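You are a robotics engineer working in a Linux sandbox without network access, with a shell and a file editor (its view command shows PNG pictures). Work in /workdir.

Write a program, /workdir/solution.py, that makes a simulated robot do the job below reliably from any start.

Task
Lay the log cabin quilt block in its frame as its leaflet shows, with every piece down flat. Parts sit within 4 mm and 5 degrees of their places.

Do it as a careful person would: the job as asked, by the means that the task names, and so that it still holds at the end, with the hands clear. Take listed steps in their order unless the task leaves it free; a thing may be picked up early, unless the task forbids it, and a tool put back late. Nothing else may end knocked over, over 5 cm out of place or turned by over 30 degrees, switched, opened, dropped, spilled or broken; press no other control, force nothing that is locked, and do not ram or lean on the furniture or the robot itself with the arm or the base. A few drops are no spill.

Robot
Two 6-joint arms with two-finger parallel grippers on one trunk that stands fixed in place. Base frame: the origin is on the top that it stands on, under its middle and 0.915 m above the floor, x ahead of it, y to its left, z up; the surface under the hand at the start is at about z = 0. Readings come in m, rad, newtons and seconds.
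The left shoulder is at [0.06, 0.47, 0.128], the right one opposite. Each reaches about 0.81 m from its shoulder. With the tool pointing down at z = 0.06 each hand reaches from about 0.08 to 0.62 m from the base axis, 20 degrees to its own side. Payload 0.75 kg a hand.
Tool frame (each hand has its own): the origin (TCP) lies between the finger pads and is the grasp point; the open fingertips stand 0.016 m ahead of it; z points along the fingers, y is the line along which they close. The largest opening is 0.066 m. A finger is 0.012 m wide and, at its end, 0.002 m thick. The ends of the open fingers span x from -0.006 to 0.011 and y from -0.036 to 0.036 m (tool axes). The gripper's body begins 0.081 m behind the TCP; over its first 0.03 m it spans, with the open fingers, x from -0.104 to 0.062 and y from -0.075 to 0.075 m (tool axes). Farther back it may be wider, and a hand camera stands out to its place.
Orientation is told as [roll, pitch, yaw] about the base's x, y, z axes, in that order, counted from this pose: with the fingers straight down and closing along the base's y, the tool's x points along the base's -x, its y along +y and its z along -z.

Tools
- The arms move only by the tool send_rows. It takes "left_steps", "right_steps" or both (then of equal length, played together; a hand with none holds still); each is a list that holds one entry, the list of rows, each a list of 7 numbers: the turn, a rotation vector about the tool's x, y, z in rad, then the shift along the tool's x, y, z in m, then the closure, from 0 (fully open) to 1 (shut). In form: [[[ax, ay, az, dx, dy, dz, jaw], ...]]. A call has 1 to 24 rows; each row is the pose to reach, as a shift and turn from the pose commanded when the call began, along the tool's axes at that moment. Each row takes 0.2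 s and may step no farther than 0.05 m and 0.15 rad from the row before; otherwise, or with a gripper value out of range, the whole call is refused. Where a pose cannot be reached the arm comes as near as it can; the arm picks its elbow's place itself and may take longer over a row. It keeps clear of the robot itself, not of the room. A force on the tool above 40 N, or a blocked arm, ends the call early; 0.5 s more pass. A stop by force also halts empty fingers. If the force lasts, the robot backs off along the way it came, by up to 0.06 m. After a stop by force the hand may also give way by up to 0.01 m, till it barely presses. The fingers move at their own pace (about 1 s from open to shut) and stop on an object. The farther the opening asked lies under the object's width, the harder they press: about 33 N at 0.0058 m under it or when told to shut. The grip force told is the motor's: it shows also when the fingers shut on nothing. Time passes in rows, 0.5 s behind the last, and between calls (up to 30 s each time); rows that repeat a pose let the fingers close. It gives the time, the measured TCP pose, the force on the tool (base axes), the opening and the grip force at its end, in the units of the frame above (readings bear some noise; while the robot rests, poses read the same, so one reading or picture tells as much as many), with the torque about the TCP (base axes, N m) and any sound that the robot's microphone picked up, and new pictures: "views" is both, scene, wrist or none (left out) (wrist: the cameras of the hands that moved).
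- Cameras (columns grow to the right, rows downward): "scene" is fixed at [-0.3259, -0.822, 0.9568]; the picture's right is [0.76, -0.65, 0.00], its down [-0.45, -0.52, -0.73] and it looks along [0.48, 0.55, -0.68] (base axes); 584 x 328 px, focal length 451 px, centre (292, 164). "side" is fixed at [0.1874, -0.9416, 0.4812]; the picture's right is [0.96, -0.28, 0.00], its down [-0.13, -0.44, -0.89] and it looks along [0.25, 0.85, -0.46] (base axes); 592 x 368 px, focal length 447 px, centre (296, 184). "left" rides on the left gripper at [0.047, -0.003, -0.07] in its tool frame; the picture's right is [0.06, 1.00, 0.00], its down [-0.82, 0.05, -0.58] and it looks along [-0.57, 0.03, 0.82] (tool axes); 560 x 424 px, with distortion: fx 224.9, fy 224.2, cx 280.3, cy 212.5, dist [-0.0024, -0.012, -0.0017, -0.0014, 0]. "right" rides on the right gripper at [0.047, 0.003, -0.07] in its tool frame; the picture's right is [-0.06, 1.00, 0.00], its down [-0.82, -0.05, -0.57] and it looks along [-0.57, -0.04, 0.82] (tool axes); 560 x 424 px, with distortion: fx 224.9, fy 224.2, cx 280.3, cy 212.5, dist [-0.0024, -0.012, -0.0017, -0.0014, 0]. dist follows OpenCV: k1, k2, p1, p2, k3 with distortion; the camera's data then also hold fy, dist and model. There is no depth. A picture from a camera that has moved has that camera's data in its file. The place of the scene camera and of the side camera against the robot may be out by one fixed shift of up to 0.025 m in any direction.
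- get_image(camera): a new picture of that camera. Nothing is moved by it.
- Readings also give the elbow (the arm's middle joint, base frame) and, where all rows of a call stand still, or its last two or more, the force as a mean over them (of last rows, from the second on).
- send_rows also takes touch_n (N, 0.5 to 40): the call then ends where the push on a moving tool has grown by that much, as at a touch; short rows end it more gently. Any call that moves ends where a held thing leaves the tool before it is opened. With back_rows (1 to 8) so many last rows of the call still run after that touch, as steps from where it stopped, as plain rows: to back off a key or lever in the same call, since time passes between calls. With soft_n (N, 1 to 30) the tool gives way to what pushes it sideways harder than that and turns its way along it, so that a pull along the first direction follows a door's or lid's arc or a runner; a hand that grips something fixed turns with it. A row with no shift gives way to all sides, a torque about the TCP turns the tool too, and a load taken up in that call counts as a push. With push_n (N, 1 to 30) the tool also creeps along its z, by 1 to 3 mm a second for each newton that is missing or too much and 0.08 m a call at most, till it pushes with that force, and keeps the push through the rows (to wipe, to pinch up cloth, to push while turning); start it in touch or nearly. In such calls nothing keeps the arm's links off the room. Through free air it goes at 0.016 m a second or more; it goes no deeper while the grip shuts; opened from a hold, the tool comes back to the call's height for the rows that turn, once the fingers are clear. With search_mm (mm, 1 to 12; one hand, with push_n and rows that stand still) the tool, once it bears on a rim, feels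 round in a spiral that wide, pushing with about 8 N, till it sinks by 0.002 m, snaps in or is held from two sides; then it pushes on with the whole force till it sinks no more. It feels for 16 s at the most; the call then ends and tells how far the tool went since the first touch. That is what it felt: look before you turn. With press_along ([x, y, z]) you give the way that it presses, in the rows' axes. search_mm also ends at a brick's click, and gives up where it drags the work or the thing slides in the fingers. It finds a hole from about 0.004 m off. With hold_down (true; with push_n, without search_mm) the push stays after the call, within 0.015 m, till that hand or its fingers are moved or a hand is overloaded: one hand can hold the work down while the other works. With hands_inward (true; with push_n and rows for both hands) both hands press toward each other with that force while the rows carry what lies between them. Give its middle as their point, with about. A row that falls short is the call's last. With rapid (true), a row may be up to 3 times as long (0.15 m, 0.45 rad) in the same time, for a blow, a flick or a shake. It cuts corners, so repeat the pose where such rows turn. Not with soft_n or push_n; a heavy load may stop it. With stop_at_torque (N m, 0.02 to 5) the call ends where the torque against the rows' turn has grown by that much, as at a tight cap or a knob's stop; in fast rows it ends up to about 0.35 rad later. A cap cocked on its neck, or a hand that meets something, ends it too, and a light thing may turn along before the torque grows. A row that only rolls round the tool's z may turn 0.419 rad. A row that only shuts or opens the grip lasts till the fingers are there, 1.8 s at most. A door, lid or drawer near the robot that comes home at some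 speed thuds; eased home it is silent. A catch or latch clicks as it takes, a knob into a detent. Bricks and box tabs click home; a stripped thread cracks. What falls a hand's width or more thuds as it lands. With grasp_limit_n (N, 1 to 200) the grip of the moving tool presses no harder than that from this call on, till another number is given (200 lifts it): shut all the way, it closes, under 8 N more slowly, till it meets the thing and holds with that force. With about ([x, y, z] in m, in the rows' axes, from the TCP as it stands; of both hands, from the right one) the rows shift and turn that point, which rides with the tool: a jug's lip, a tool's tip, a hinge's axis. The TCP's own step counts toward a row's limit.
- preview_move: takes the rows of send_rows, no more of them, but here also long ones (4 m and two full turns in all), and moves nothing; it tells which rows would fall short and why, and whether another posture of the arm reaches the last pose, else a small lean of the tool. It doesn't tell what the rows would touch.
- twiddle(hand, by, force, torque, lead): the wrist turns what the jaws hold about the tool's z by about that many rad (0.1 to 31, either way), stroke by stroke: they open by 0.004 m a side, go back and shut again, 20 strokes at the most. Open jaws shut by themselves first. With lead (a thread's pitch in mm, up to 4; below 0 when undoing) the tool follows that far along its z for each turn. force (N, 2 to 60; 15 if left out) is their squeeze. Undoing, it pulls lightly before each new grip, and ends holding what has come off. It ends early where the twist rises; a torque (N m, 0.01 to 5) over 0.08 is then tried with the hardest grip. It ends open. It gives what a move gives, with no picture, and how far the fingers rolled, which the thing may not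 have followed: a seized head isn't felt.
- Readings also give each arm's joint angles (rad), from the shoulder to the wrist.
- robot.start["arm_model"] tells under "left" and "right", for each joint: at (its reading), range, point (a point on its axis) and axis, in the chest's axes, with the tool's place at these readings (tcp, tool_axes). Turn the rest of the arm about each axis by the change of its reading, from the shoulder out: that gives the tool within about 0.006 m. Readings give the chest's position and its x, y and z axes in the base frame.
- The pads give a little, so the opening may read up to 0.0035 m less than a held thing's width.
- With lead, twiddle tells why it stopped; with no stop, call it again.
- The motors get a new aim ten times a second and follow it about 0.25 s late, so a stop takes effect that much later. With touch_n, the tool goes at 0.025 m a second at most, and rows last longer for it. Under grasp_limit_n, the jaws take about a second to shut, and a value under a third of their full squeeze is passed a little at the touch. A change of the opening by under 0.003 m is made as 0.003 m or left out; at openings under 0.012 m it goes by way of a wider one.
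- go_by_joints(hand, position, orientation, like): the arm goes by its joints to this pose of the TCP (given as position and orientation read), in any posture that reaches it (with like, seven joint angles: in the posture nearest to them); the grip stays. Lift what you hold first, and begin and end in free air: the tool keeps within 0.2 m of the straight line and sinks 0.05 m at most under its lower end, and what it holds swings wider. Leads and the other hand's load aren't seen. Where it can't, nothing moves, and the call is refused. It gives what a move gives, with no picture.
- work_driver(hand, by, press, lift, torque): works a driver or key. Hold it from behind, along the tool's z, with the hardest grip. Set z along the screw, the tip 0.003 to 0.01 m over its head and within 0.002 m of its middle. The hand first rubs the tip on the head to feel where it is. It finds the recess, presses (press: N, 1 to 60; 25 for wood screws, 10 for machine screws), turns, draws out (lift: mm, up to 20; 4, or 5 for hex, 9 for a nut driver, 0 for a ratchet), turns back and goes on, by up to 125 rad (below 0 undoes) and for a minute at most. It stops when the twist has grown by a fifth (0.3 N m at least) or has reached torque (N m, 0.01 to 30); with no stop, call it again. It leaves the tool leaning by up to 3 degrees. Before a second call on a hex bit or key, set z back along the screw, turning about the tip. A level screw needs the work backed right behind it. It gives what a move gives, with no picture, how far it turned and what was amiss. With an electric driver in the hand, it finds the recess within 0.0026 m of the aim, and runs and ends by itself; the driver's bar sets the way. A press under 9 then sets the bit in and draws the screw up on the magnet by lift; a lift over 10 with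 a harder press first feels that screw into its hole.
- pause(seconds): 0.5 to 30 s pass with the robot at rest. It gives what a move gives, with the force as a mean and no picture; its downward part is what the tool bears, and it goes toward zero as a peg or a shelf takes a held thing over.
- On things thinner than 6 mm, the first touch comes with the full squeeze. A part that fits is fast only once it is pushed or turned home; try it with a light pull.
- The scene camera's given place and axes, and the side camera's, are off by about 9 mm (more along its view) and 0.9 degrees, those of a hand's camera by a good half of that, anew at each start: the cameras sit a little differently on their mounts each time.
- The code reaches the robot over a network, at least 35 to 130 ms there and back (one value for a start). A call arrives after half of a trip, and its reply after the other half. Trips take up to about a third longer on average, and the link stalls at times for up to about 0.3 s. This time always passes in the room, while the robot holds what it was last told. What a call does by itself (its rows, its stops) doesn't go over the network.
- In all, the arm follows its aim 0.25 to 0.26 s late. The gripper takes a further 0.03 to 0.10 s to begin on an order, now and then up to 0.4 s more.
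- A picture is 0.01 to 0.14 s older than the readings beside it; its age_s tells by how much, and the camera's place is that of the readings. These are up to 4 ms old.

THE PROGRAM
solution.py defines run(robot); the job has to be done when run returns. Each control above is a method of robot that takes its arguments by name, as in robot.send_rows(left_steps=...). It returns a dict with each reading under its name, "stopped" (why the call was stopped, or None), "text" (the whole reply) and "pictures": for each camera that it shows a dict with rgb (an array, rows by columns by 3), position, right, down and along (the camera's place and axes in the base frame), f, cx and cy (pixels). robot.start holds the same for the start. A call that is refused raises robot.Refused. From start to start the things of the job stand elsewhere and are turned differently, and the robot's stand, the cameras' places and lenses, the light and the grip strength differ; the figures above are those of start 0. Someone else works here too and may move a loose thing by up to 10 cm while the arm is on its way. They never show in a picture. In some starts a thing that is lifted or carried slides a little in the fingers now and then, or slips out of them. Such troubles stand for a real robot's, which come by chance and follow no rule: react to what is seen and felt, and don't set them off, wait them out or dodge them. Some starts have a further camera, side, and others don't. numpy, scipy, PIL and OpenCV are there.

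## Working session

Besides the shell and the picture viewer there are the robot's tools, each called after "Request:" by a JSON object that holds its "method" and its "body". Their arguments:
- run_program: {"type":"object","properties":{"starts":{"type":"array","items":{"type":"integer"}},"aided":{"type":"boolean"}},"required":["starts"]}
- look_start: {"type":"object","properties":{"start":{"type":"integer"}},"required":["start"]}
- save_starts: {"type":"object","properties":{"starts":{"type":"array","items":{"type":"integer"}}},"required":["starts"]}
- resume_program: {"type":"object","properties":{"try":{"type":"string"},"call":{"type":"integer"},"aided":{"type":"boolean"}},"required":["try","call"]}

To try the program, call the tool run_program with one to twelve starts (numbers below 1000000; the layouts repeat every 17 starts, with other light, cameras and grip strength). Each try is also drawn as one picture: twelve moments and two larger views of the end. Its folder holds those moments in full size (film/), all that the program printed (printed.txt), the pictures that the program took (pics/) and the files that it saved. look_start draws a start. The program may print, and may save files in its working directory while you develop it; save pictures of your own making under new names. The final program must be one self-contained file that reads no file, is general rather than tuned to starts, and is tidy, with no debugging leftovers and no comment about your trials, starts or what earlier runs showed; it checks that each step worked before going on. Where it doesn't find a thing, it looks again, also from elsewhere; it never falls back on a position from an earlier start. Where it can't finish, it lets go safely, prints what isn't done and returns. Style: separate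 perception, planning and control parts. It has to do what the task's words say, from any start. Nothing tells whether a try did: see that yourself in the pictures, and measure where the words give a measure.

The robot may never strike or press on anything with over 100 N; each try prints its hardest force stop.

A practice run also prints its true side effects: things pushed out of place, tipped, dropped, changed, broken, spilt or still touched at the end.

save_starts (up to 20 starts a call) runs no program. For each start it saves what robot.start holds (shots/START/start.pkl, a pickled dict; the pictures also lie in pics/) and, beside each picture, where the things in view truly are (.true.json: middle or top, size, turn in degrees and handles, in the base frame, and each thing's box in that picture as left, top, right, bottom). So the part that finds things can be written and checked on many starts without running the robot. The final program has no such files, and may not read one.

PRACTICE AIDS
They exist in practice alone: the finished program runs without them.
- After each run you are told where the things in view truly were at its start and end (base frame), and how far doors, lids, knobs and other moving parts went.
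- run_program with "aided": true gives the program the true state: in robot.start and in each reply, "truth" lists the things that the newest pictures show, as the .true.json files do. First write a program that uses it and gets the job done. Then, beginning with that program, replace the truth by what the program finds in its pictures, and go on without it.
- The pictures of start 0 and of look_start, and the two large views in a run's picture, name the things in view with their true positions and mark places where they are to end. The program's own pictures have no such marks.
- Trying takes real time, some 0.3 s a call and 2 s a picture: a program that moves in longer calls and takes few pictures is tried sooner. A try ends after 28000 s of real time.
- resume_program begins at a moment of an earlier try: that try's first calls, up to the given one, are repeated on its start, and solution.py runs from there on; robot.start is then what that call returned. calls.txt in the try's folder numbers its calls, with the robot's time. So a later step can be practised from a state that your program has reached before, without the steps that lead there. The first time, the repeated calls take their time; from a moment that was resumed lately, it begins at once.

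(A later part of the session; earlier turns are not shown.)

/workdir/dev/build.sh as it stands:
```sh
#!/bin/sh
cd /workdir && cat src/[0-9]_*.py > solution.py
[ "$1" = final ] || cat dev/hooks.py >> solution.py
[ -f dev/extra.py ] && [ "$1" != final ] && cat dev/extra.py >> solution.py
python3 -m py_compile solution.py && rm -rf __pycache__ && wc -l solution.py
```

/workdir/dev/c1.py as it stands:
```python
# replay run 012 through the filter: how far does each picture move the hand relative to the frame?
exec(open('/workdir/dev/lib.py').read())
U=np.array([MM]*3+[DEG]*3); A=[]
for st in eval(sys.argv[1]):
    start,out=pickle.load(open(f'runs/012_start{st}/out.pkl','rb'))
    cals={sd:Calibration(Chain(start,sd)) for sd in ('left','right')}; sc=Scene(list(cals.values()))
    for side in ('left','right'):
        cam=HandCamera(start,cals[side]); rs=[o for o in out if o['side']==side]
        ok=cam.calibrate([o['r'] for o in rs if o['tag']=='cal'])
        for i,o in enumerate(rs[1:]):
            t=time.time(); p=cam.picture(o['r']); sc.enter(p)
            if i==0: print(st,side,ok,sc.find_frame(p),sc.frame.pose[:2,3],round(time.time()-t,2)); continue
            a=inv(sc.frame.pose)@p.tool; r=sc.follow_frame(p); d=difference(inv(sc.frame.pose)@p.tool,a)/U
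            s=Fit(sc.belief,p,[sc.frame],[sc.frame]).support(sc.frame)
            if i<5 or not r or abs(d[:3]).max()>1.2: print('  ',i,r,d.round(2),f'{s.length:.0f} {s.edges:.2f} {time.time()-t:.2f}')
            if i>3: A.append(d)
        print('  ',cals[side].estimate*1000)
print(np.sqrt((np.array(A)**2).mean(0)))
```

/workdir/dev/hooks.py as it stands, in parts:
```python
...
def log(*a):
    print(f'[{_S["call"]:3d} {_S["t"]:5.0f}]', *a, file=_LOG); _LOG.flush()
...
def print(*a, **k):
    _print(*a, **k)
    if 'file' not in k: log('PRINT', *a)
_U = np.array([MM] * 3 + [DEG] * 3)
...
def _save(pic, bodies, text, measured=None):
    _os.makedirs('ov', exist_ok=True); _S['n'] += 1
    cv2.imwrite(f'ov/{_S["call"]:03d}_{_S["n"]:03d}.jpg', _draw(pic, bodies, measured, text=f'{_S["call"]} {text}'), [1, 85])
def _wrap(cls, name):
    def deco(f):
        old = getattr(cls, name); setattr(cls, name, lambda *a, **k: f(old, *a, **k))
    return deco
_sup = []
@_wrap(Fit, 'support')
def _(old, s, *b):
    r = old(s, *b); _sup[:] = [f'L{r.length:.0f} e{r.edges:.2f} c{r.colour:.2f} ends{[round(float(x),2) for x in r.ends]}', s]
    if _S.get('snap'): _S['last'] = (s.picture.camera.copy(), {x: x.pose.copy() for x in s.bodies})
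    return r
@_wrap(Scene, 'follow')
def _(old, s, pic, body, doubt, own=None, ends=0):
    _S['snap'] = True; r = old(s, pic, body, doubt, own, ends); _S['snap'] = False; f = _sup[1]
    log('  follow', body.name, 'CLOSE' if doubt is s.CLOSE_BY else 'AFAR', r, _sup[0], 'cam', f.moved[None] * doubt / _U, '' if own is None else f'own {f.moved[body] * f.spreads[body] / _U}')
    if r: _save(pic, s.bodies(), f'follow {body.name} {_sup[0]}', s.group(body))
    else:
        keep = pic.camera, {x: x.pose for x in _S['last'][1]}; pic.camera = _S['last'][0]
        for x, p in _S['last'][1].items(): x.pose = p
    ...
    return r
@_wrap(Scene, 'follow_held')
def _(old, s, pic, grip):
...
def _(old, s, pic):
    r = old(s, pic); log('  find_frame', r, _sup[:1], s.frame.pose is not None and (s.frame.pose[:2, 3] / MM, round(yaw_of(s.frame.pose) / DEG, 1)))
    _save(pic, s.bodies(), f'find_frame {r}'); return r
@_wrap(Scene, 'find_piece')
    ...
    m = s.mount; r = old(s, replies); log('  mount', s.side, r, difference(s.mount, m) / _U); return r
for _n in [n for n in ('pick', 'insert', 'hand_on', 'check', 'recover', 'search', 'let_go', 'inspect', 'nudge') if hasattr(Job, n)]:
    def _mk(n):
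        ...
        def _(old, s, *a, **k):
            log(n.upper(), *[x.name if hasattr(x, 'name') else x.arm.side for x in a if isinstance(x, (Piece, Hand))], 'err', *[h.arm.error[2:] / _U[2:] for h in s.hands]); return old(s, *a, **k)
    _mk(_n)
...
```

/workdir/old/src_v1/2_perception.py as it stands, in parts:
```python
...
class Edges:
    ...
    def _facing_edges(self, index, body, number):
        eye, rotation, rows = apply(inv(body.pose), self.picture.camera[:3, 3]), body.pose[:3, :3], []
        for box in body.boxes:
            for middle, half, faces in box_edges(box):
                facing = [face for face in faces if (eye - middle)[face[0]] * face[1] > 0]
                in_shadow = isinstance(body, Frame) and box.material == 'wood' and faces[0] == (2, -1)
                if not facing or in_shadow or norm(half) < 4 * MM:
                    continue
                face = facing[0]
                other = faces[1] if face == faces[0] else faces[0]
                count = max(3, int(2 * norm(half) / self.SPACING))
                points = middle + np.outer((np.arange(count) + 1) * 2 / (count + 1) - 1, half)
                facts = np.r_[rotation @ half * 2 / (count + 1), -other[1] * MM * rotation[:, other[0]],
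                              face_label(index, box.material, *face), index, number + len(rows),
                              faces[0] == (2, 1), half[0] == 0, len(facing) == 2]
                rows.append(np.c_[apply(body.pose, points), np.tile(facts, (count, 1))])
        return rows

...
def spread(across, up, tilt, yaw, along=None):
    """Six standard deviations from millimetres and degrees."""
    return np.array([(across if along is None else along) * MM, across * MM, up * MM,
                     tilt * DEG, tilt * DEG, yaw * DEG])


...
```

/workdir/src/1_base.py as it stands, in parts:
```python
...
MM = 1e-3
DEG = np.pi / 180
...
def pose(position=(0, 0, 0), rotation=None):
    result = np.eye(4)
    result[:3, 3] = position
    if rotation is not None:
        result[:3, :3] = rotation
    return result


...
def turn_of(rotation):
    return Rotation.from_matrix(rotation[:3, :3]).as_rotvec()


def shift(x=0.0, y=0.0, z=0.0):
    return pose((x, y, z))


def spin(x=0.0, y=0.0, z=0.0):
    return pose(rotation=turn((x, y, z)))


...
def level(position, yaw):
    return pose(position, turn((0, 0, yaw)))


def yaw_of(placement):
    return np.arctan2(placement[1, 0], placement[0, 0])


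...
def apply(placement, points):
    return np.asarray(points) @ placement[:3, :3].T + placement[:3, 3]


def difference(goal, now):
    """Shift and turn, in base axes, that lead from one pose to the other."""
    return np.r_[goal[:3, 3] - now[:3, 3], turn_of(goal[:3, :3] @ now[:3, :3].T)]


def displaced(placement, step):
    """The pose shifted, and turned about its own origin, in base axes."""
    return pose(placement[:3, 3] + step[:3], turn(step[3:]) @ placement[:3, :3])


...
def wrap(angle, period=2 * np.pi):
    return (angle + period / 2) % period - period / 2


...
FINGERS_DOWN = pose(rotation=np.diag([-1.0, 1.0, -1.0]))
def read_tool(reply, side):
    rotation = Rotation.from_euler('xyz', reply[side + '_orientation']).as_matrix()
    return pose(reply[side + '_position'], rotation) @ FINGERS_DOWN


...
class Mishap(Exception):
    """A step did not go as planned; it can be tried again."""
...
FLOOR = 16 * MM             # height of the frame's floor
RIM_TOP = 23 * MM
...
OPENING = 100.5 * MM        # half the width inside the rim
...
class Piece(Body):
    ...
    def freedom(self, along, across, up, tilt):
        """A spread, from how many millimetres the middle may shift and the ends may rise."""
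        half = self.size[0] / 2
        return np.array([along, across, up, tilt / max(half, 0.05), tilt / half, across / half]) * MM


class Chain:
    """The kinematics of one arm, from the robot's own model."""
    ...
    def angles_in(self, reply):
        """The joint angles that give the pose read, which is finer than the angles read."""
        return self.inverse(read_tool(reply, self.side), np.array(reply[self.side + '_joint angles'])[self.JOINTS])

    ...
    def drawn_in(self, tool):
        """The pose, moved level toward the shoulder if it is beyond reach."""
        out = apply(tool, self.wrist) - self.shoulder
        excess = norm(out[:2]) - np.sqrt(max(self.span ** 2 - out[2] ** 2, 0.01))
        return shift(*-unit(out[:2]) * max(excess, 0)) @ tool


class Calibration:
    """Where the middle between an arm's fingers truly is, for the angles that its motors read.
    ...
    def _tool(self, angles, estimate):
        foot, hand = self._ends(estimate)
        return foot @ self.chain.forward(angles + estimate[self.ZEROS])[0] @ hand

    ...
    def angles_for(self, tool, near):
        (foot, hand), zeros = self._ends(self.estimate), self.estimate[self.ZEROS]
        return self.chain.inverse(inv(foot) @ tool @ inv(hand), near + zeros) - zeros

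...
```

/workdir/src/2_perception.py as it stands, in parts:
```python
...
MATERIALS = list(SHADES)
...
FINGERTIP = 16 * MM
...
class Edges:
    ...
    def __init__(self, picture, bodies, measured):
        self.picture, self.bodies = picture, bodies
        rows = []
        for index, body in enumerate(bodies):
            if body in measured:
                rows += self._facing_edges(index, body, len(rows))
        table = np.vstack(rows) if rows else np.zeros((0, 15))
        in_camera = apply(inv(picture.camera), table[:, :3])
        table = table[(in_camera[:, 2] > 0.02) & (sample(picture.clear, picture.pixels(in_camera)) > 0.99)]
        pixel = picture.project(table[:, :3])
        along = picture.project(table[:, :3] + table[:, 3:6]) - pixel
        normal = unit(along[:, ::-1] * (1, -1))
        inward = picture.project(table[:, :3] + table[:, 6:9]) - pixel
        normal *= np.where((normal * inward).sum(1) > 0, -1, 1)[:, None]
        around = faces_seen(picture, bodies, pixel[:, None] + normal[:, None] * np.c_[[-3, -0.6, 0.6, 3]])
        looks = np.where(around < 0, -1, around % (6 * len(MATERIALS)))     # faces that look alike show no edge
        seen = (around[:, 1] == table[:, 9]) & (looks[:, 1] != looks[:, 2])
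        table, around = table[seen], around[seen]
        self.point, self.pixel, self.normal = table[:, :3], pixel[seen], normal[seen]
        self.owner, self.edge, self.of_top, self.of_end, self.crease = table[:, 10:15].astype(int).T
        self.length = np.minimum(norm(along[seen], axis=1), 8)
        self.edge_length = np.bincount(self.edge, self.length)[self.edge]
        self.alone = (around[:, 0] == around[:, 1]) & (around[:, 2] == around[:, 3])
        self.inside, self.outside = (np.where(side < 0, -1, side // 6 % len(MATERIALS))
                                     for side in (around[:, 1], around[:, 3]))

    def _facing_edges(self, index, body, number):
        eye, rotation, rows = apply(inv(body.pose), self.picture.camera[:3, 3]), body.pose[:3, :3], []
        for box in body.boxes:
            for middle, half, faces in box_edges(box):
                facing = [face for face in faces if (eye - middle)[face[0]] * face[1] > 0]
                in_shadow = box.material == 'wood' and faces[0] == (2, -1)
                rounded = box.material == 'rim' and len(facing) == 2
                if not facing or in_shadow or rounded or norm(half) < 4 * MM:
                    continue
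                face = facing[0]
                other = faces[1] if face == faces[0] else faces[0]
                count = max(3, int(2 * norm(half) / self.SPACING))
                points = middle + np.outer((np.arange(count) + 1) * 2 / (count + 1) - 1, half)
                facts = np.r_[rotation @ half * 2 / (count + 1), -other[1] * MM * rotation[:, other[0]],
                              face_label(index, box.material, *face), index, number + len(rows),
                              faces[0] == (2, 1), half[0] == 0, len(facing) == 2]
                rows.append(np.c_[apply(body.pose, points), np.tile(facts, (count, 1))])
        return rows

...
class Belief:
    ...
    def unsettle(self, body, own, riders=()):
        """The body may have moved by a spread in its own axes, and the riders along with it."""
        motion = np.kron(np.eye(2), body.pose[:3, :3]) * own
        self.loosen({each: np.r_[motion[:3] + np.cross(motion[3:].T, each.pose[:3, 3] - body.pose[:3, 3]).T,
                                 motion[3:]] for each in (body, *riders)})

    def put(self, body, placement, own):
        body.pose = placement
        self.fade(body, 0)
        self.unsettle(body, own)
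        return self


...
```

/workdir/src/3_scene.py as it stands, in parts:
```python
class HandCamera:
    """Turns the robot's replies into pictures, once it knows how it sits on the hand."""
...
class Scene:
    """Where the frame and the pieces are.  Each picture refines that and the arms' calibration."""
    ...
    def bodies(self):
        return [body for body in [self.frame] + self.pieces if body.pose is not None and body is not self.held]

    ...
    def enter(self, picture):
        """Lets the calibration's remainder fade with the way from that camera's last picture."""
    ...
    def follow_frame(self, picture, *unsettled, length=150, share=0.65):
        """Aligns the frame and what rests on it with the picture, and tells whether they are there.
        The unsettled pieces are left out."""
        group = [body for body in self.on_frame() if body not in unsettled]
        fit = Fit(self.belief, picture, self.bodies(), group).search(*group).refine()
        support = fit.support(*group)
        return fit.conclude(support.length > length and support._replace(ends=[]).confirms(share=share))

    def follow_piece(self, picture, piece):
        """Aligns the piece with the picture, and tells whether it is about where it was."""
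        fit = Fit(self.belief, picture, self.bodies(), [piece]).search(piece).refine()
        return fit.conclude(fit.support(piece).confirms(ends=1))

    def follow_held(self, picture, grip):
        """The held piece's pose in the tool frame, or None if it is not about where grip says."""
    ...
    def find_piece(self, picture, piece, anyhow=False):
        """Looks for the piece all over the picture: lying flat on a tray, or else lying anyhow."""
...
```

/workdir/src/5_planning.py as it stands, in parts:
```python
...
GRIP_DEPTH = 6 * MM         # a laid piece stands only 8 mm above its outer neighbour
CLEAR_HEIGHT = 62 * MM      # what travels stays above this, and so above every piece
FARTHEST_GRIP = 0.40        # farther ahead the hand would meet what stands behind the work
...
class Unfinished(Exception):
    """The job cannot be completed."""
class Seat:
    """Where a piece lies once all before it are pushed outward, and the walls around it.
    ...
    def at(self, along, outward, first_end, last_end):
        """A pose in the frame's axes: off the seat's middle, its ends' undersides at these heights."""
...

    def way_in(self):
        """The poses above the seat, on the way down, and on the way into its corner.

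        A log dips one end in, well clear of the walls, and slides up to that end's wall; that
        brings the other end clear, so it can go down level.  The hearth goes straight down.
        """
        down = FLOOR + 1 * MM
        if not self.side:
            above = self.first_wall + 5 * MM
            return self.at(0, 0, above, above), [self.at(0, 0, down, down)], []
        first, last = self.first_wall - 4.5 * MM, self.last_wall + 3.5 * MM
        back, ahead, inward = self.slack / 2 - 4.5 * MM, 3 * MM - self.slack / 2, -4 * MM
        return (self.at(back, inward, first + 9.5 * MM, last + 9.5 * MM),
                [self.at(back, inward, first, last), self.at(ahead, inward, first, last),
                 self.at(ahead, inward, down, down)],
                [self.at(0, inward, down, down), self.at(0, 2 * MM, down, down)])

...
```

View /workdir/v/o.jpg

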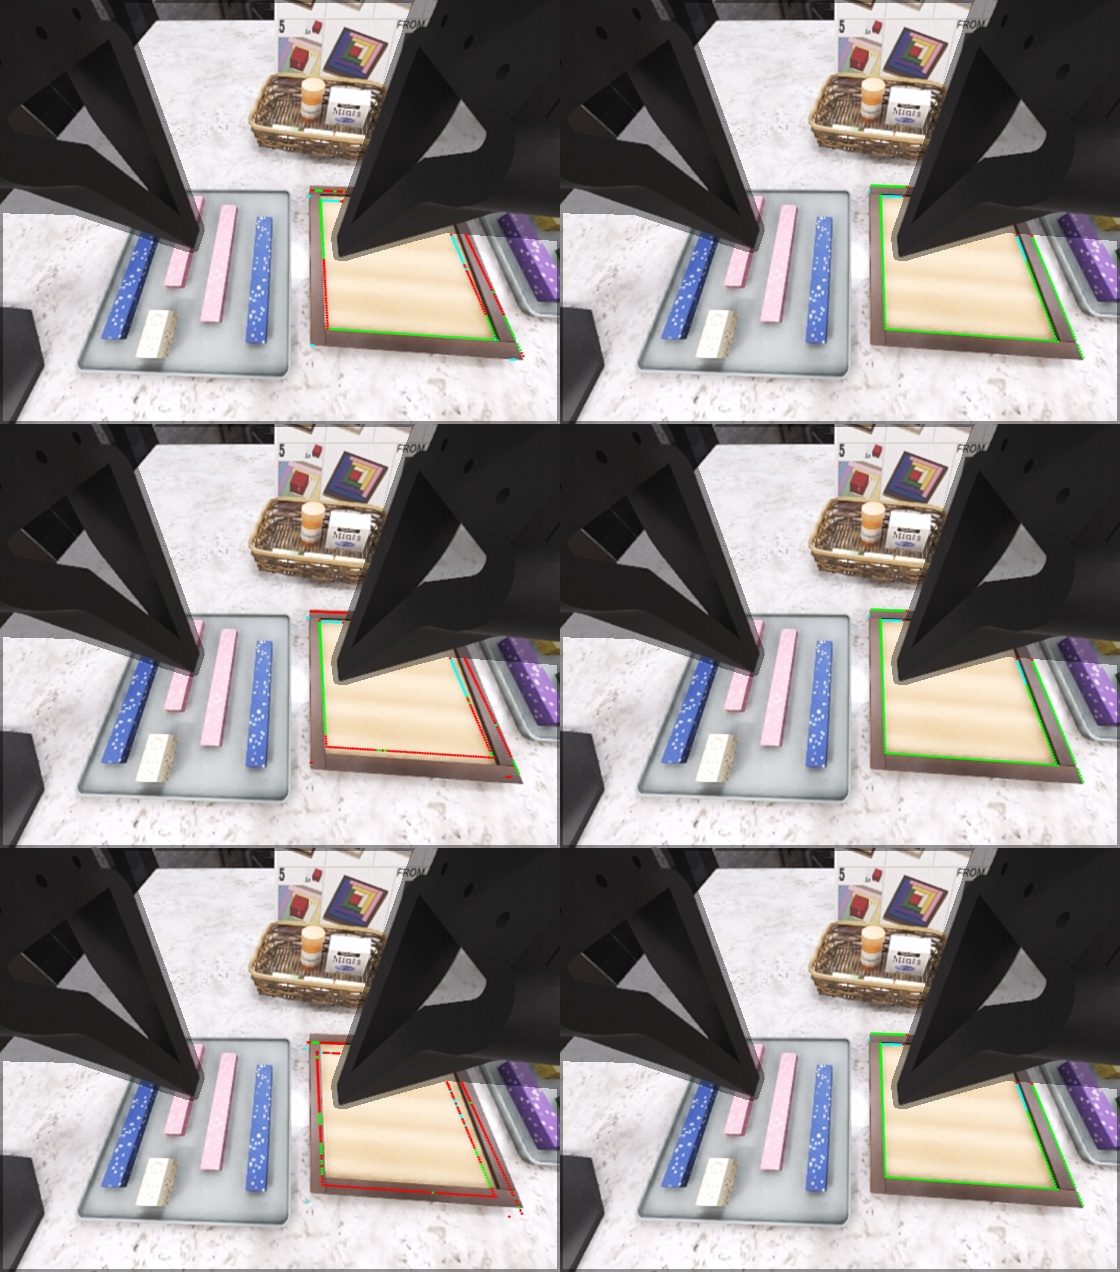

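```bash
cd /workdir && python3 - <<'EOF'
p='src/2_perception.py'; s=open(p).read()
s=s.replace('''                rounded = box.material == 'rim' and len(facing) == 2
                if not facing or in_shadow or rounded or norm(half) < 4 * MM:
''','''                if not facing or in_shadow or norm(half) < 4 * MM:
''')
s=s.replace('''        seen = (around[:, 1] == table[:, 9]) & (looks[:, 1] != looks[:, 2])
        table, around = table[seen], around[seen]
''','''        materials = np.where(around < 0, -1, looks // 6)
        rounded = (materials[:, 1:3] == MATERIALS.index('rim')).all(1)      # nor do the faces of the rim
        seen = (around[:, 1] == table[:, 9]) & (looks[:, 1] != looks[:, 2]) & ~rounded
        table, around = table[seen], around[seen]
''')
s=s.replace('''        self.inside, self.outside = (np.where(side < 0, -1, side // 6 % len(MATERIALS))
                                     for side in (around[:, 1], around[:, 3]))
''','''        self.inside, self.outside = materials[seen, 1], materials[seen, 3]
''')
open(p,'w').write(s)
EOF
cat > src/4_control.py <<'EOF'


# ======================================================================================
# Control
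# ======================================================================================

class Arm:
    """Moves one hand to true poses.

    Each soft joint only moves once its command leads it by enough to overcome weight and
    friction, so the rows carry that lead.  The last row of a move leads by the weight alone, so
    that the joints do not creep on.
    """

    WIDEST = 0.066
    FAST, SLOW, GENTLE = 28 * MM, 12 * MM, 3 * MM       # mean way per row
    TURN_PER_METRE = 3.2                                # a row's turn per way

    def __init__(self, robot, side):
        self.robot, self.side = robot, side
        self.chain = Chain(robot.start, side)
        self.calibration = Calibration(self.chain)
        self.reply = robot.start
        self.command = None                 # the pose last sent; unknown at first and after a stop
        self.closure = 0.0
        self.learnt = np.zeros((2, 6))      # additions to the leads, backward and forward

    @property
    def angles(self):
        return self.chain.angles_in(self.reply)

    @property
    def tool(self):
        return self.calibration.tool(self.angles)

    @property
    def opening(self):
        return self.reply[self.side + '_opening']

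    def _command_for(self, angles, directions):
        """The pose to send for these angles, the joints moving backward (-1), forward (1) or not."""
        reach = norm((self.chain.forward(angles)[0][:3, 3] - self.chain.shoulder)[:2])
        backward, forward = self.learnt + 1e-3 * np.array([[-3, -1.5 - 87 * reach, -13, -2.5, -4, -3],
                                                           [3, 9.5 - 29 * reach, 0.5, 2.5, 5, 3]])
        return self.chain.forward(angles + (backward + forward + directions * (forward - backward)) / 2)[0]

    def _path(self, goals, pace):
        """Poses a row apart, easing into and out of each goal."""
        path = [self.tool]
        for goal in goals:
            first = path[-1]
            step = difference(goal, first)
            rows = int(np.ceil(max(norm(step[:3]), norm(step[3:]) / self.TURN_PER_METRE) / pace)) + 1
            path += [displaced(first, step * (1 - np.cos(np.pi * row / rows)) / 2) for row in range(1, rows + 1)]
        return path[1:]

    def _follow(self, goals, pace):
        """Goes through the poses.  Gives the joints' last directions and their misses."""
        angles = [self.angles]
        for tool in self._path(goals, pace):
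            angles.append(self.calibration.angles_for(tool, angles[-1]))
        changes = np.diff(angles, axis=0)
        directions = np.sign(changes) * (abs(changes) > 1e-4)
        commands = [self._command_for(*row) for row in zip(angles, np.vstack([directions[0], directions]))]
        self._send(commands + [commands[-1], self._command_for(angles[-1], 0)])
        return directions[-1], angles[-1] - self.angles

    def _send(self, commands):
        poses = [self.command]
        for command in commands:
            first = poses[-1]
            step = difference(command, first)
            parts = int(max(norm(step[:3]) / 0.049, norm(step[3:]) / 0.147)) + 1
            poses += [displaced(first, step * (part + 1) / parts) for part in range(parts)]
        for batch in np.array_split(poses[1:], np.ceil((len(poses) - 1) / 24)):
            self._rows([[*turn_of(step), *step[:3, 3]] for step in inv(self.command) @ batch])
            self.command = batch[-1]

    def _rows(self, rows):
        rows = [[*map(float, row), self.closure] for row in rows]
        self._call(self.robot.send_rows, views='none', **{self.side + '_steps': [rows]})

    def _call(self, control, **arguments):
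        try:
            self.reply = control(**arguments)
            trouble = self.reply['stopped'] or ('out of reach' if 'out of reach' in self.reply['text'] else None)
        except self.robot.Refused as refusal:
            trouble = refusal
        if trouble:
            self.command = None
            raise Mishap(f'the {self.side} arm stopped: {trouble}')

    def move(self, *goals, pace=FAST, within=None):
        """Goes through the poses; in free air, within tells how near to settle at the last."""
        directions, misses = self._follow(goals, pace)
        for _ in range(4 if within else 0):
            for row, direction in enumerate((-1, 1)):
                self.learnt[row] += 0.15 * misses * (directions == direction)
            self.learnt = np.clip(self.learnt, -6e-3, 6e-3)
            miss = difference(goals[-1], self.tool)
            if max(abs(miss[:3]).max(), 0.1 * abs(miss[3:]).max()) < within:
                break
            directions, misses = self._follow(goals[-1:], self.GENTLE)

    def regain(self, height):
        """Rises to free air and levels the hand by the joints, after which the command is known."""
        if self.tool[2, 3] < height - 0.01:
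            self.command = self._command_for(self.angles, 0)
            self._follow([self.chain.drawn_in(shift(z=height - self.tool[2, 3]) @ self.tool)], self.SLOW)
        reading = read_tool(self.reply, self.side)
        yaw = float(yaw_of(reading @ FINGERS_DOWN))
        goal = self.chain.drawn_in(level(reading[:3, 3], yaw) @ FINGERS_DOWN)
        self._call(self.robot.go_by_joints, hand=self.side, position=goal[:3, 3].tolist(),
                   orientation=[0.0, 0.0, yaw], like=list(self.reply[self.side + '_joint angles']))
        self.command = goal

    def set_fingers(self, opening, wait=True):
        """Sets the opening at once, or else during the next move."""
        self.closure = float(np.clip(1 - opening / self.WIDEST, 0, 1))
        if wait:
            self._rows([np.zeros(6)])

    def photograph(self):
        """The last readings together with a new picture."""
        return {**self.reply, 'pictures': self.robot.get_image(camera=self.side)['pictures']}
EOF
python3 - <<'EOF'
p='/workdir/src/5_planning.py'; s=open(p).read()
a=s.index('    def way_in(self):')
s=s[:a]+'''    def way_in(self, down):
        """The pose above the seat and the poses on the way in, to the height down.

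        A log dips one end in, well clear of the walls, and slides up to that end's wall; that
        brings the other end clear, so it can go down level and then outward to its wall.  The
        hearth goes straight down.
        """
        if not self.side:
            above = self.first_wall + 5 * MM
            return self.at(0, 0, above, above), [self.at(0, 0, down, down)]
        first, last = self.first_wall - 4.5 * MM, self.last_wall + 3.5 * MM
        back, ahead, inward = self.slack / 2 - 4.5 * MM, 3 * MM - self.slack / 2, -4 * MM
        return (self.at(back, inward, first + 9.5 * MM, last + 9.5 * MM),
                [self.at(back, inward, first, last), self.at(ahead, inward, first, last),
                 self.at(ahead, inward, down, down), self.at(0, 1.5 * MM, down, down)])

    def misfit(self, placement):
        """For a pose in the frame's axes: how far the worse end is off along, across and upward."""
        ends = apply(inv(self.pose) @ placement, np.array([(1, 0, -1), (-1, 0, -1)]) * self.size / 2)
        across = -ends[:, 1] * self.side if self.side else abs(ends[:, 1])
        return np.array([abs(ends[:, 0].mean()), across.max(), ends[:, 2].max() - FLOOR])


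class Hand:
    """An arm with its camera."""

    def __init__(self, robot, side):
        self.arm = Arm(robot, side)
        self.camera = HandCamera(robot.start, self.arm.calibration)
        self.outward = 1 if side == 'left' else -1
        self.easy_yaw = -30 * DEG * self.outward
        self.home = self.station(0.2, 0.22) if side == 'left' else self.station(0.24, 0.37)
        self.parked = False

    def station(self, ahead, aside, height=0.3):
        return self.arm.chain.drawn_in(shift(ahead, aside * self.outward, height) @ FINGERS_DOWN)

    def easiest(self, piece, placement, grip):
        """The turn of the piece into itself that spares the wrist, for a pose and a grip."""
        period = np.pi / 2 if piece.size[0] == piece.size[1] else np.pi
        off = yaw_of(placement @ inv(grip) @ FINGERS_DOWN) - self.easy_yaw
        return spin(z=wrap(off, period) - off)


class Job:
    JOLT = spread(1.5, 0, 0, 0.7)       # how far the loose frame slides at a touch

    def __init__(self, robot):
        self.left, self.right = self.hands = Hand(robot, 'left'), Hand(robot, 'right')
        self.scene = Scene([hand.arm.calibration for hand in self.hands])
        walls = {(axis, sign): (OPENING, RIM_TOP) for axis in (0, 1) for sign in (1, -1)}
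        self.seats = {piece: Seat(piece, walls) for piece in self.scene.pieces}
        self.holder = None      # the hand that holds scene.held
        self.grip = None        # that piece's pose in its tool frame
        self.origin = None      # and where the piece was taken from

    # ---- getting about ----

    def travel_height(self, hand):
        below = self.scene.held.size[2] if hand is self.holder else 15 * MM
        return CLEAR_HEIGHT + below + FINGERTIP - GRIP_DEPTH

    def aloft(self, hand, tool):
        return hand.arm.chain.drawn_in(shift(z=max(0, self.travel_height(hand) - tool[2, 3])) @ tool)

    def travel(self, hand, goal):
        """Goes up, over and down to the goal, the other hand having made way."""
        for other in self.hands:
            if other is not hand:
                self.park(other)
        hand.parked = False
        self._fly(hand, goal)

    def _fly(self, hand, goal):
        low = [tool for tool in (hand.arm.tool, goal) if tool[2, 3] < self.travel_height(hand) - 4 * MM]
        hand.arm.move(*(self.aloft(hand, tool) for tool in low), goal)

    def park(self, hand):
        if not hand.parked:
            self._fly(hand, hand.home)
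            hand.parked = True

    # ---- looking ----

    def picture(self, hand):
        """A new picture.  If the hand holds a piece, it also tells how the piece sits."""
        picture = hand.camera.picture(hand.arm.photograph())
        self.scene.enter(picture)
        if hand is self.holder:
            self.check_hold()
            grip = self.scene.follow_held(picture, self.grip)
            if grip is None:
                raise Mishap(f'the {self.scene.held.name} is not seen in the fingers')
            self.grip = grip
        return picture

    def see_frame(self, picture, *unsettled):
        scene = self.scene
        if not scene.follow_frame(picture, *unsettled):
            scene.unsettle(scene.frame, spread(5, 0, 0, 2))
            if not (scene.follow_frame(picture, *unsettled, length=400, share=0.8) or scene.find_frame(picture)):
                scene.frame_lost = True
                raise Mishap('the frame is not where it was')

    def see_piece(self, hand, piece, own):
        """Looks at a piece that may have shifted by a spread."""
        scene, picture = self.scene, self.picture(hand)
        if piece.on_frame:
            self.see_frame(picture, piece)
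        scene.unsettle(piece, own)
        if not scene.follow_piece(picture, piece):
            scene.find_piece(picture, piece, anyhow=True)
            raise Mishap(f'the {piece.name} is not where it was')

    def find_frame(self, hand):
        for ahead, aside in ((0.19, 0.05), (0.28, 0.12), (0.19, 0.22), (0.3, 0.3)):
            self.travel(hand, hand.station(ahead, aside, 0.25))
            if self.scene.find_frame(self.picture(hand)):
                return
        raise Unfinished('the frame is not to be found')

    def calibrate(self, hand):
        for aside in (0.05, 0.2, 0.3):
            hand.arm.set_fingers(25 * MM, wait=False)
            self.travel(hand, hand.station(0.19, aside, 0.25))
            narrow = hand.arm.photograph()
            hand.arm.set_fingers(Arm.WIDEST)
            if hand.camera.calibrate([narrow, hand.arm.photograph()]):
                return
        raise Unfinished(f'the {hand.arm.side} camera does not show the fingers')

    def survey(self, hand):
        """Looks over the hand's own tray for the pieces."""
        self.park(hand)
        picture = self.picture(hand)
        for piece in self.scene.pieces:
            if piece.pose is None:
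                self.scene.find_piece(picture, piece)

    def search(self, piece, hands):
        """Looks over the table from place after place until the piece is found."""
        for hand in hands:
            hand.arm.set_fingers(Arm.WIDEST, wait=False)
            for ahead, aside in ((0.16, 0.22), (0.29, 0.22), (0.32, 0.4), (0.19, 0.42), (0.17, 0.05), (0.28, 0.06)):
                self.travel(hand, hand.station(ahead, aside, 0.22))
                if self.scene.find_piece(self.picture(hand), piece, anyhow=True):
                    return
        raise Unfinished(f'the {piece.name} is not to be found')

    def view_of(self, hand, piece):
        """A pose from which the hand's camera sees all of the piece."""
        length, _, height = piece.size
        piece.pose = piece.pose @ hand.easiest(piece, piece.pose, FINGERS_DOWN)
        over = level(piece.pose[:3, 3], yaw_of(piece.pose))
        return self.aloft(hand, over @ shift(-max(0, length / 2 - 25 * MM), 0, height / 2 + 66 * MM) @ FINGERS_DOWN)

    # ---- taking and putting ----

    def grasp_of(self, piece):
        length, _, height = piece.size
        back = np.clip(max(0, piece.pose[0, 3] - FARTHEST_GRIP) * piece.pose[0, 0], -length / 4, length / 4)
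        return piece.pose @ shift(-back, 0, height / 2 + FINGERTIP - GRIP_DEPTH) @ FINGERS_DOWN

    def reaches(self, hand, piece, placement):
        height = CLEAR_HEIGHT + piece.size[2] + FINGERTIP - GRIP_DEPTH
        return hand.arm.chain.reaches(shift(*placement[:2, 3], height) @ FINGERS_DOWN)

    def hand_for(self, piece):
        able = [hand for hand in (self.right, self.left) if self.reaches(hand, piece, piece.pose)]
        if not able:
            raise Unfinished(f'the {piece.name} is out of reach')
        seat = self.scene.frame.pose @ self.seats[piece].pose
        return max(able, key=lambda hand: self.reaches(hand, piece, seat))

    def pick(self, hand, piece):
        arm, scene, width = hand.arm, self.scene, piece.size[1]
        arm.set_fingers(width + 16 * MM, wait=False)
        self.travel(hand, self.view_of(hand, piece))
        self.see_piece(hand, piece, piece.freedom(2, 2, 0.5, 0))
        arm.move(self.grasp_of(piece) @ shift(z=-GRIP_DEPTH - 10 * MM))
        self.see_piece(hand, piece, piece.freedom(0.5, 0.5, 0, 0))
        grasp = self.grasp_of(piece)
        arm.move(grasp @ shift(z=-GRIP_DEPTH - 4 * MM), grasp, pace=Arm.SLOW, within=1 * MM)
        if piece.on_frame:
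            scene.unsettle(scene.frame, self.JOLT / 3)
        self.holder, scene.held, self.origin = hand, piece, piece.pose
        self.grip = shift(y=-(inv(arm.tool) @ piece.pose)[1, 3]) @ inv(arm.tool) @ piece.pose
        piece.laid = piece.on_frame = False
        arm.set_fingers(width - 7 * MM)
        self.check_hold()
        arm.move(self.aloft(hand, arm.tool), pace=Arm.SLOW)
        self.check_hold()

    def holds(self):
        return -4.5 * MM < self.holder.arm.opening - self.scene.held.size[1] < 2 * MM

    def check_hold(self):
        if not self.holds():
            raise Mishap(f'the {self.scene.held.name} is not in the fingers')

    def let_go(self, base):
        """Opens the fingers, so that the piece settles on the height base, and draws them up."""
        arm, piece = self.holder.arm, self.scene.held
        placement = arm.tool @ self.grip
        self.scene.put(piece, level((*placement[:2, 3], base + piece.size[2] / 2), yaw_of(placement)),
                       piece.freedom(1.5, 1.5, 0.5, 0))
        self.holder = self.scene.held = None
        arm.set_fingers(piece.size[1] + 12 * MM)

    def tool_for(self, placement):
        """The tool's pose that brings the held piece to a pose in the frame's axes."""
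        return self.scene.frame.pose @ placement @ inv(self.grip)

    def line_up(self, hand, placement, within):
        """Brings the held piece from behind, where the frame shows best, to a pose above it."""
        self.travel(hand, self.aloft(hand, self.tool_for(placement) @ shift(x=60 * MM)))
        for _ in range(5):
            self.see_frame(self.picture(hand))
            miss = difference(self.tool_for(placement), hand.arm.tool)
            if max(abs(miss[:3]).max(), abs(miss[3:]).max() * self.scene.held.size[0] / 2) < within:
                return
            hand.arm.move(self.tool_for(placement), pace=Arm.SLOW, within=within / 2)
        raise Mishap(f'the {self.scene.held.name} does not line up')

    def insert(self, hand, piece):
        arm, scene, seat = hand.arm, self.scene, self.seats[piece]
        flip = hand.easiest(piece, scene.frame.pose @ seat.pose, self.grip)
        self.line_up(hand, seat.way_in(FLOOR)[0] @ flip, 2.5 * MM)
        depth = FINGERTIP + piece.size[2] / 2 - self.grip[2, 3]
        down = FLOOR + max(1 * MM, depth - 7 * MM)
        arm.move(*(self.tool_for(placement @ flip) for placement in seat.way_in(down)[1]), pace=Arm.GENTLE)
        for push in (2 * MM, 3 * MM, None):
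            scene.unsettle(scene.frame, self.JOLT)
            self.see_frame(self.picture(hand))
            _, gap, up = seat.misfit(inv(scene.frame.pose) @ arm.tool @ self.grip)
            if FLOOR + up > down + 3 * MM:
                raise Mishap(f'the {piece.name} does not go down')
            if gap < 0.7 * MM or not seat.side or not push:
                break
            arm.move(self.tool_for(seat.at(0, push, down, down) @ flip), pace=Arm.GENTLE)
        self.let_go(FLOOR)
        scene.unsettle(scene.frame, self.JOLT / 2)

    def hand_on(self, hand, piece):
        """Rests the piece on the first log, where both hands reach it."""
        frame, support = self.scene.frame, self.scene.pieces[0]
        base = FLOOR + support.size[2]
        rest = self.seats[support].at(0, 3 * MM, base, base) @ shift(z=(piece.size[2] - support.size[2]) / 2)
        if not (support.laid and all(self.reaches(each, piece, frame.pose @ rest) for each in self.hands)):
            raise Unfinished(f'the {piece.name} cannot be handed on')
        rest = rest @ hand.easiest(piece, frame.pose @ rest, self.grip)
        self.line_up(hand, shift(z=20 * MM) @ rest, 4 * MM)
        hand.arm.move(self.tool_for(shift(z=5 * MM) @ rest), self.tool_for(rest), pace=2 * Arm.GENTLE)
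        self.let_go(base)
        self.scene.unsettle(frame, self.JOLT / 2)

    def check(self, hand, piece):
        """Looks whether the piece lies flat in its seat."""
        seat = self.seats[piece]
        self.travel(hand, self.view_of(hand, piece))
        self.see_piece(hand, piece, piece.freedom(0, 0, 2, 2))
        along, gap, up = seat.misfit(inv(self.scene.frame.pose) @ piece.pose)
        if up > 2 * MM or along > seat.slack / 2 + 1 * MM or gap > (1.2 if seat.side else 3) * MM:
            raise Mishap(f'the {piece.name} does not sit well')
        piece.laid = True

    # ---- the whole ----

    def advance(self, piece):
        """Takes the piece one stage nearer to its seat."""
        if self.holder is None:
            if piece.pose is None:
                self.search(piece, sorted(self.hands, key=lambda hand: hand.parked))
            self.pick(self.hand_for(piece), piece)
        hand = self.holder
        if self.reaches(hand, piece, self.scene.frame.pose @ self.seats[piece].pose):
            self.insert(hand, piece)
            self.check(hand, piece)
        else:
            self.hand_on(hand, piece)

    def recover(self):
        for hand in self.hands:
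            if hand.arm.command is None:
                hand.arm.regain(self.travel_height(hand))
        if self.holder and not self.holds():
            hand, piece = self.holder, self.scene.held
            self.holder = self.scene.held = piece.pose = None
            hand.arm.set_fingers(Arm.WIDEST)
            self._fly(hand, hand.station(hand.arm.tool[0, 3] - 0.05, hand.outward * hand.arm.tool[1, 3], 0.18))
            self.scene.find_piece(self.picture(hand), piece, anyhow=True)

    def work(self):
        self.recover()
        for hand in (self.right, self.left):
            self.calibrate(hand)
            self.find_frame(hand)
            self.survey(hand)
        for piece in self.scene.pieces:
            mishaps = 0
            while not piece.laid:
                try:
                    self.advance(piece)
                except Mishap as mishap:
                    print(f'Trying again: {mishap}.')
                    mishaps += 1
                    if mishaps > ATTEMPTS:
                        raise Unfinished(mishap) from None
                    self.recover()

    def leave(self):
        for hand in self.hands:
            self.park(hand)


def run(robot):
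    job = Job(robot)
    try:
        job.work()
        print('The quilt block is laid.')
    except Unfinished as reason:
        missing = ', '.join(piece.name for piece in job.scene.pieces if not piece.laid)
        print(f'Not done, as {reason}.  Not laid: {missing}.')
    job.leave()
'''
open(p,'w').write(s)
p='/workdir/dev/hooks.py'; s=open(p).read()
a=s.index('_sup = []'); b=s.index("@_wrap(Scene, 'follow_held')")
s=s[:a]+'''_sup = []
@_wrap(Fit, 'support')
def _(old, s, *b):
    r = old(s, *b); _sup[:] = [f'L{r.length:.0f} e{r.edges:.2f} c{r.colour:.2f} ends{[round(float(x),2) for x in r.ends]}', s]
    return r
@_wrap(Fit, 'conclude')
def _(old, s, ok):
    body = s.measured[0]; y = s.root @ s.moved
    a = inv(s.first[body]) @ s.picture.calibration._tool(s.picture.angles, s.first[s.picture.calibration]); b = inv(body.pose) @ s.picture.tool
    log('  follow', body.name, ok, _sup[0], 'rel', difference(b, a) / _U, 'chi %.1f' % norm(s.moved), 'at', body.pose[:3, 3] / MM, round(yaw_of(body.pose) / DEG, 1))
    _save(s.picture, s.bodies, f'{"" if ok else "FAILED "}follow {body.name} {_sup[0]}', s.measured)
    return old(s, ok)
'''+s[b:]
s=s.replace(", 'err', *[h.arm.error[2:] / _U[2:] for h in s.hands])",")")
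s=s.replace("    _save(pic, s.bodies(), f'find_frame {r}'); return r","    r or _save(pic, s.bodies(), f'find_frame {r}'); return r")
s=s.replace("'inspect', 'nudge')","'inspect', 'nudge', 'survey', 'set_down', 'right_up')")
open(p,'w').write(s)
EOF
cat > dev/extra.py <<'EOF'
ATTEMPTS = 3
@_wrap(Job, 'advance')
def _(old, s, piece):
    if s.scene.pieces.index(piece) >= 2: raise Unfinished('dev limit')
    return old(s, piece)
EOF
dev/build.sh; export OMP_NUM_THREADS=1; python3 dev/c1.py "[5]" | cut -c1-200
```

```text
1523 solution.py
5 left True True [ 0.268 -0.086] 0.66
   1 True [ 5.66 -2.15  0.97  0.47  0.42  0.52] 1166 1.00 0.16
   2 True [-0.11 -0.93 -0.04 -0.07 -0.06 -0.  ] 1496 0.95 0.18
   3 True [-0.25  0.08 -0.4   0.04  0.07 -0.  ] 666 0.97 0.09
   4 True [ 0.31  0.15 -0.19 -0.01  0.02  0.03] 1245 0.94 0.11
   [  3.077  -1.59   -1.146  -0.891  -5.875   0.    -15.592  -0.12   -0.373  70.377  43.244   9.699  -0.3    -0.075   0.284   3.002  -1.574   0.     -0.025   0.081   0.039  -0.564  -0.375  -0.269]
5 right True True [ 0.27  -0.073] 0.8
   1 True [ 0.71 -0.23 -0.4  -0.04  0.15 -0.25] 1372 0.99 0.15
   2 True [ 1.23 -0.18 -0.43 -0.06 -0.04  0.  ] 1732 0.98 0.11
   3 True [ 0.79  0.11 -0.25  0.09  0.01  0.01] 1533 0.99 0.10
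   4 True [ 0.04  0.01  0.04  0.01 -0.    0.03] 916 0.99 0.10
   [  1.31    0.088  -0.026  -1.809  -6.2     0.     -7.465   4.588  -0.463  30.434  18.159 -18.     -0.108  -0.007   0.144  -4.289   1.189   0.      0.215  -0.188  -0.011   0.283   1.143  -0.519]
[0.192 0.217 0.168 0.068 0.092 0.031]
```

Request:
{"method": "run_program", "body": {"starts": [0,3,10]}}

```text
start 0: the program ran to its end; ended at 170 s after 94 calls; force stops 0; side effects: quilt blue short is still touched; picture: runs/013_start0/film.png
truly, at the start (base frame, m): quilt block frame middle [0.255, -0.1, 0.012], turned -1.0 degrees; long blue log middle [0.259, 0.295, 0.013], turned 1.0 degrees; short blue log middle [0.251, 0.114, 0.013], turned 1.0 degrees; long pink log middle [0.272, 0.175, 0.013], turned 1.0 degrees; short pink log middle [0.3, 0.235, 0.013], turned 1.0 degrees; long purple log middle [0.372, -0.479, 0.017], turned 7.0 degrees; short purple log middle [0.255, -0.312, 0.017], turned 7.0 degrees; long yellow log middle [0.367, -0.359, 0.017], turned 7.0 degrees; short yellow log middle [0.256, -0.433, 0.017], turned 7.0 degrees; long green log middle [0.387, -0.417, 0.021], turned 7.0 degrees; short green log middle [0.237, -0.375, 0.021], turned 7.0 degrees; long cream log middle [0.385, -0.297, 0.021], turned 7.0 degrees; short cream log middle [0.168, 0.233, 0.021], turned 1.0 degrees; red hearth square middle [0.24, -0.495, 0.025], turned 7.0 degrees; long log tray middle [0.261, 0.202, 0.007], turned -89.0 degrees; cocoa packet middle [0.511, -0.034, 0.01], turned -98.0 degrees
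truly, at the end (base frame, m): quilt block frame middle [0.255, -0.1, 0.012], turned -1.0 degrees; long blue log middle [0.257, -0.012, 0.024], turned -1.0 degrees; short blue log middle [0.239, -0.369, 0.281], turned -1.0 degrees; long pink log middle [0.272, 0.175, 0.013], turned 1.0 degrees; short pink log middle [0.3, 0.235, 0.013], turned 1.0 degrees; long purple log middle [0.372, -0.479, 0.017], turned 7.0 degrees; short purple log middle [0.255, -0.312, 0.017], turned 7.0 degrees; long yellow log middle [0.367, -0.359, 0.017], turned 7.0 degrees; short yellow log middle [0.256, -0.433, 0.017], turned 7.0 degrees; long green log middle [0.387, -0.417, 0.021], turned 7.0 degrees; short green log middle [0.237, -0.375, 0.021], turned 7.0 degrees; long cream log middle [0.385, -0.297, 0.021], turned 7.0 degrees; short cream log middle [0.187, 0.208, 0.021], turned -6.0 degrees; red hearth square middle [0.24, -0.495, 0.025], turned 7.0 degrees; long log tray middle [0.261, 0.202, 0.007], turned -89.0 degrees; short log tray middle [0.319, -0.398, 0.007], turned -83.0 degrees
truly, parts that move: first island drawer slides from 0 (shut) to 400 (open) mm: 0 at the start, 0 to 0 on the way, 0 at the end; second island drawer slides from 0 (shut) to 400 (open) mm: 0 at the start, 0 to 0 on the way, 0 at the end
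Trying again: the short blue log does not go down.
Trying again: the short blue log is not seen in the fingers.
Trying again: the short blue log is not where it was.
Trying again: the short blue log does not go down.
Not done, as the short blue log does not go down.  Not laid: short blue log, long pink log, short pink log, long purple log, short purple log, long yellow log, short yellow log, long green log, short green log, long cream log, short cream log, red hearth square.

start 3: the program ran to its end; ended at 199 s after 103 calls; force stops 0; side effects: quilt blue short is still touched; picture: runs/013_start3/film.png
truly, at the start (base frame, m): quilt block frame middle [0.291, -0.122, 0.012], turned -89.0 degrees; long blue log middle [0.243, 0.31, 0.013], turned 10.0 degrees; short blue log middle [0.262, 0.131, 0.013], turned 10.0 degrees; long pink log middle [0.274, 0.194, 0.013], turned 10.0 degrees; short pink log middle [0.293, 0.258, 0.013], turned 10.0 degrees; long purple log middle [0.371, -0.507, 0.017], turned -6.0 degrees; short purple log middle [0.295, -0.318, 0.017], turned -6.0 degrees; long yellow log middle [0.394, -0.389, 0.017], turned -6.0 degrees; short yellow log middle [0.269, -0.436, 0.017], turned -6.0 degrees; long green log middle [0.401, -0.45, 0.021], turned -6.0 degrees; short green log middle [0.264, -0.375, 0.021], turned -6.0 degrees; long cream log middle [0.425, -0.332, 0.021], turned -6.0 degrees; short cream log middle [0.163, 0.235, 0.021], turned 10.0 degrees; red hearth square middle [0.239, -0.493, 0.025], turned -6.0 degrees; cocoa packet middle [0.511, -0.034, 0.01], turned -98.0 degrees; long log tray middle [0.259, 0.218, 0.007], turned -80.0 degrees
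truly, at the end (base frame, m): quilt block frame middle [0.273, -0.081, 0.012], turned -99.0 degrees; long blue log middle [0.286, 0.006, 0.024], turned -9.0 degrees; short blue log middle [0.235, -0.368, 0.283], turned 0.0 degrees; long pink log middle [0.274, 0.194, 0.013], turned 10.0 degrees; short pink log middle [0.293, 0.258, 0.013], turned 10.0 degrees; long purple log middle [0.371, -0.507, 0.017], turned -6.0 degrees; short purple log middle [0.295, -0.318, 0.017], turned -6.0 degrees; long yellow log middle [0.394, -0.389, 0.017], turned -6.0 degrees; short yellow log middle [0.269, -0.436, 0.017], turned -6.0 degrees; long green log middle [0.401, -0.45, 0.021], turned -6.0 degrees; short green log middle [0.264, -0.375, 0.021], turned -6.0 degrees; long cream log middle [0.425, -0.332, 0.021], turned -6.0 degrees; short cream log middle [0.163, 0.235, 0.021], turned 10.0 degrees; red hearth square middle [0.239, -0.493, 0.025], turned -6.0 degrees; long log tray middle [0.259, 0.218, 0.007], turned -80.0 degrees; short log tray middle [0.338, -0.416, 0.007], turned -96.0 degrees
truly, parts that move: first island drawer slides from 0 (shut) to 400 (open) mm: 0 at the start, 0 to 0 on the way, 0 at the end; second island drawer slides from 0 (shut) to 400 (open) mm: 0 at the start, 0 to 0 on the way, 0 at the end
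Trying again: the short blue log is not where it was.
Trying again: the left arm stopped: stopped in row 9 (left hand): the held thing left the tool; the commanded pose is now the measured one.
Trying again: the frame is not where it was.
Trying again: the short blue log is not seen in the fingers.
Not done, as the short blue log is not seen in the fingers.  Not laid: short blue log, long pink log, short pink log, long purple log, short purple log, long yellow log, short yellow log, long green log, short green log, long cream log, short cream log, red hearth square.

start 10: the program ran to its end; ended at 204 s after 92 calls; force stops 0; side effects: none; picture: runs/013_start10/film.png
truly, at the start (base frame, m): quilt block frame middle [0.219, -0.059, 0.012], turned -179.0 degrees; long blue log middle [0.26, 0.327, 0.013], turned -8.0 degrees; short blue log middle [0.223, 0.15, 0.013], turned -8.0 degrees; long pink log middle [0.253, 0.206, 0.013], turned -8.0 degrees; short pink log middle [0.292, 0.262, 0.013], turned -8.0 degrees; long purple log middle [0.378, -0.422, 0.017], turned 1.0 degrees; short purple log middle [0.28, -0.243, 0.017], turned 1.0 degrees; long yellow log middle [0.387, -0.302, 0.017], turned 1.0 degrees; short yellow log middle [0.268, -0.363, 0.017], turned 1.0 degrees; long green log middle [0.4, -0.362, 0.021], turned 1.0 degrees; short green log middle [0.256, -0.303, 0.021], turned 1.0 degrees; long cream log middle [0.411, -0.242, 0.021], turned 1.0 degrees; short cream log middle [0.161, 0.28, 0.021], turned -8.0 degrees; red hearth square middle [0.245, -0.424, 0.025], turned 1.0 degrees; short log tray middle [0.334, -0.336, 0.007], turned -89.0 degrees; long log tray middle [0.247, 0.234, 0.007], turned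 -98.0 degrees
truly, at the end (base frame, m): quilt block frame middle [0.219, -0.059, 0.012], turned -180.0 degrees; long blue log middle [0.217, 0.029, 0.024], turned 0.0 degrees; short blue log middle [0.131, -0.071, 0.024], turned -90.0 degrees; long pink log middle [0.253, 0.206, 0.013], turned -8.0 degrees; short pink log middle [0.292, 0.262, 0.013], turned -8.0 degrees; long purple log middle [0.378, -0.422, 0.017], turned 1.0 degrees; short purple log middle [0.28, -0.243, 0.017], turned 1.0 degrees; long yellow log middle [0.387, -0.302, 0.017], turned 1.0 degrees; short yellow log middle [0.268, -0.363, 0.017], turned 1.0 degrees; long green log middle [0.4, -0.362, 0.021], turned 1.0 degrees; short green log middle [0.256, -0.303, 0.021], turned 1.0 degrees; long cream log middle [0.411, -0.242, 0.021], turned 1.0 degrees; short cream log middle [0.161, 0.28, 0.021], turned -8.0 degrees; red hearth square middle [0.245, -0.424, 0.025], turned 1.0 degrees; long log tray middle [0.247, 0.234, 0.007], turned -98.0 degrees; short log tray middle [0.334, -0.336, 0.007], turned -89.0 degrees
truly, parts that move: first island drawer slides from 0 (shut) to 400 (open) mm: 0 at the start, 0 to 0 on the way, 0 at the end; second island drawer slides from 0 (shut) to 400 (open) mm: 0 at the start, 0 to 0 on the way, 0 at the end
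Trying again: the short blue log is not where it was.
Trying again: the short blue log is not where it was.
Trying again: the short blue log is not where it was.
Not done, as the short blue log is not to be found.  Not laid: short blue log, long pink log, short pink log, long purple log, short purple log, long yellow log, short yellow log, long green log, short green log, long cream log, short cream log, red hearth square.
```

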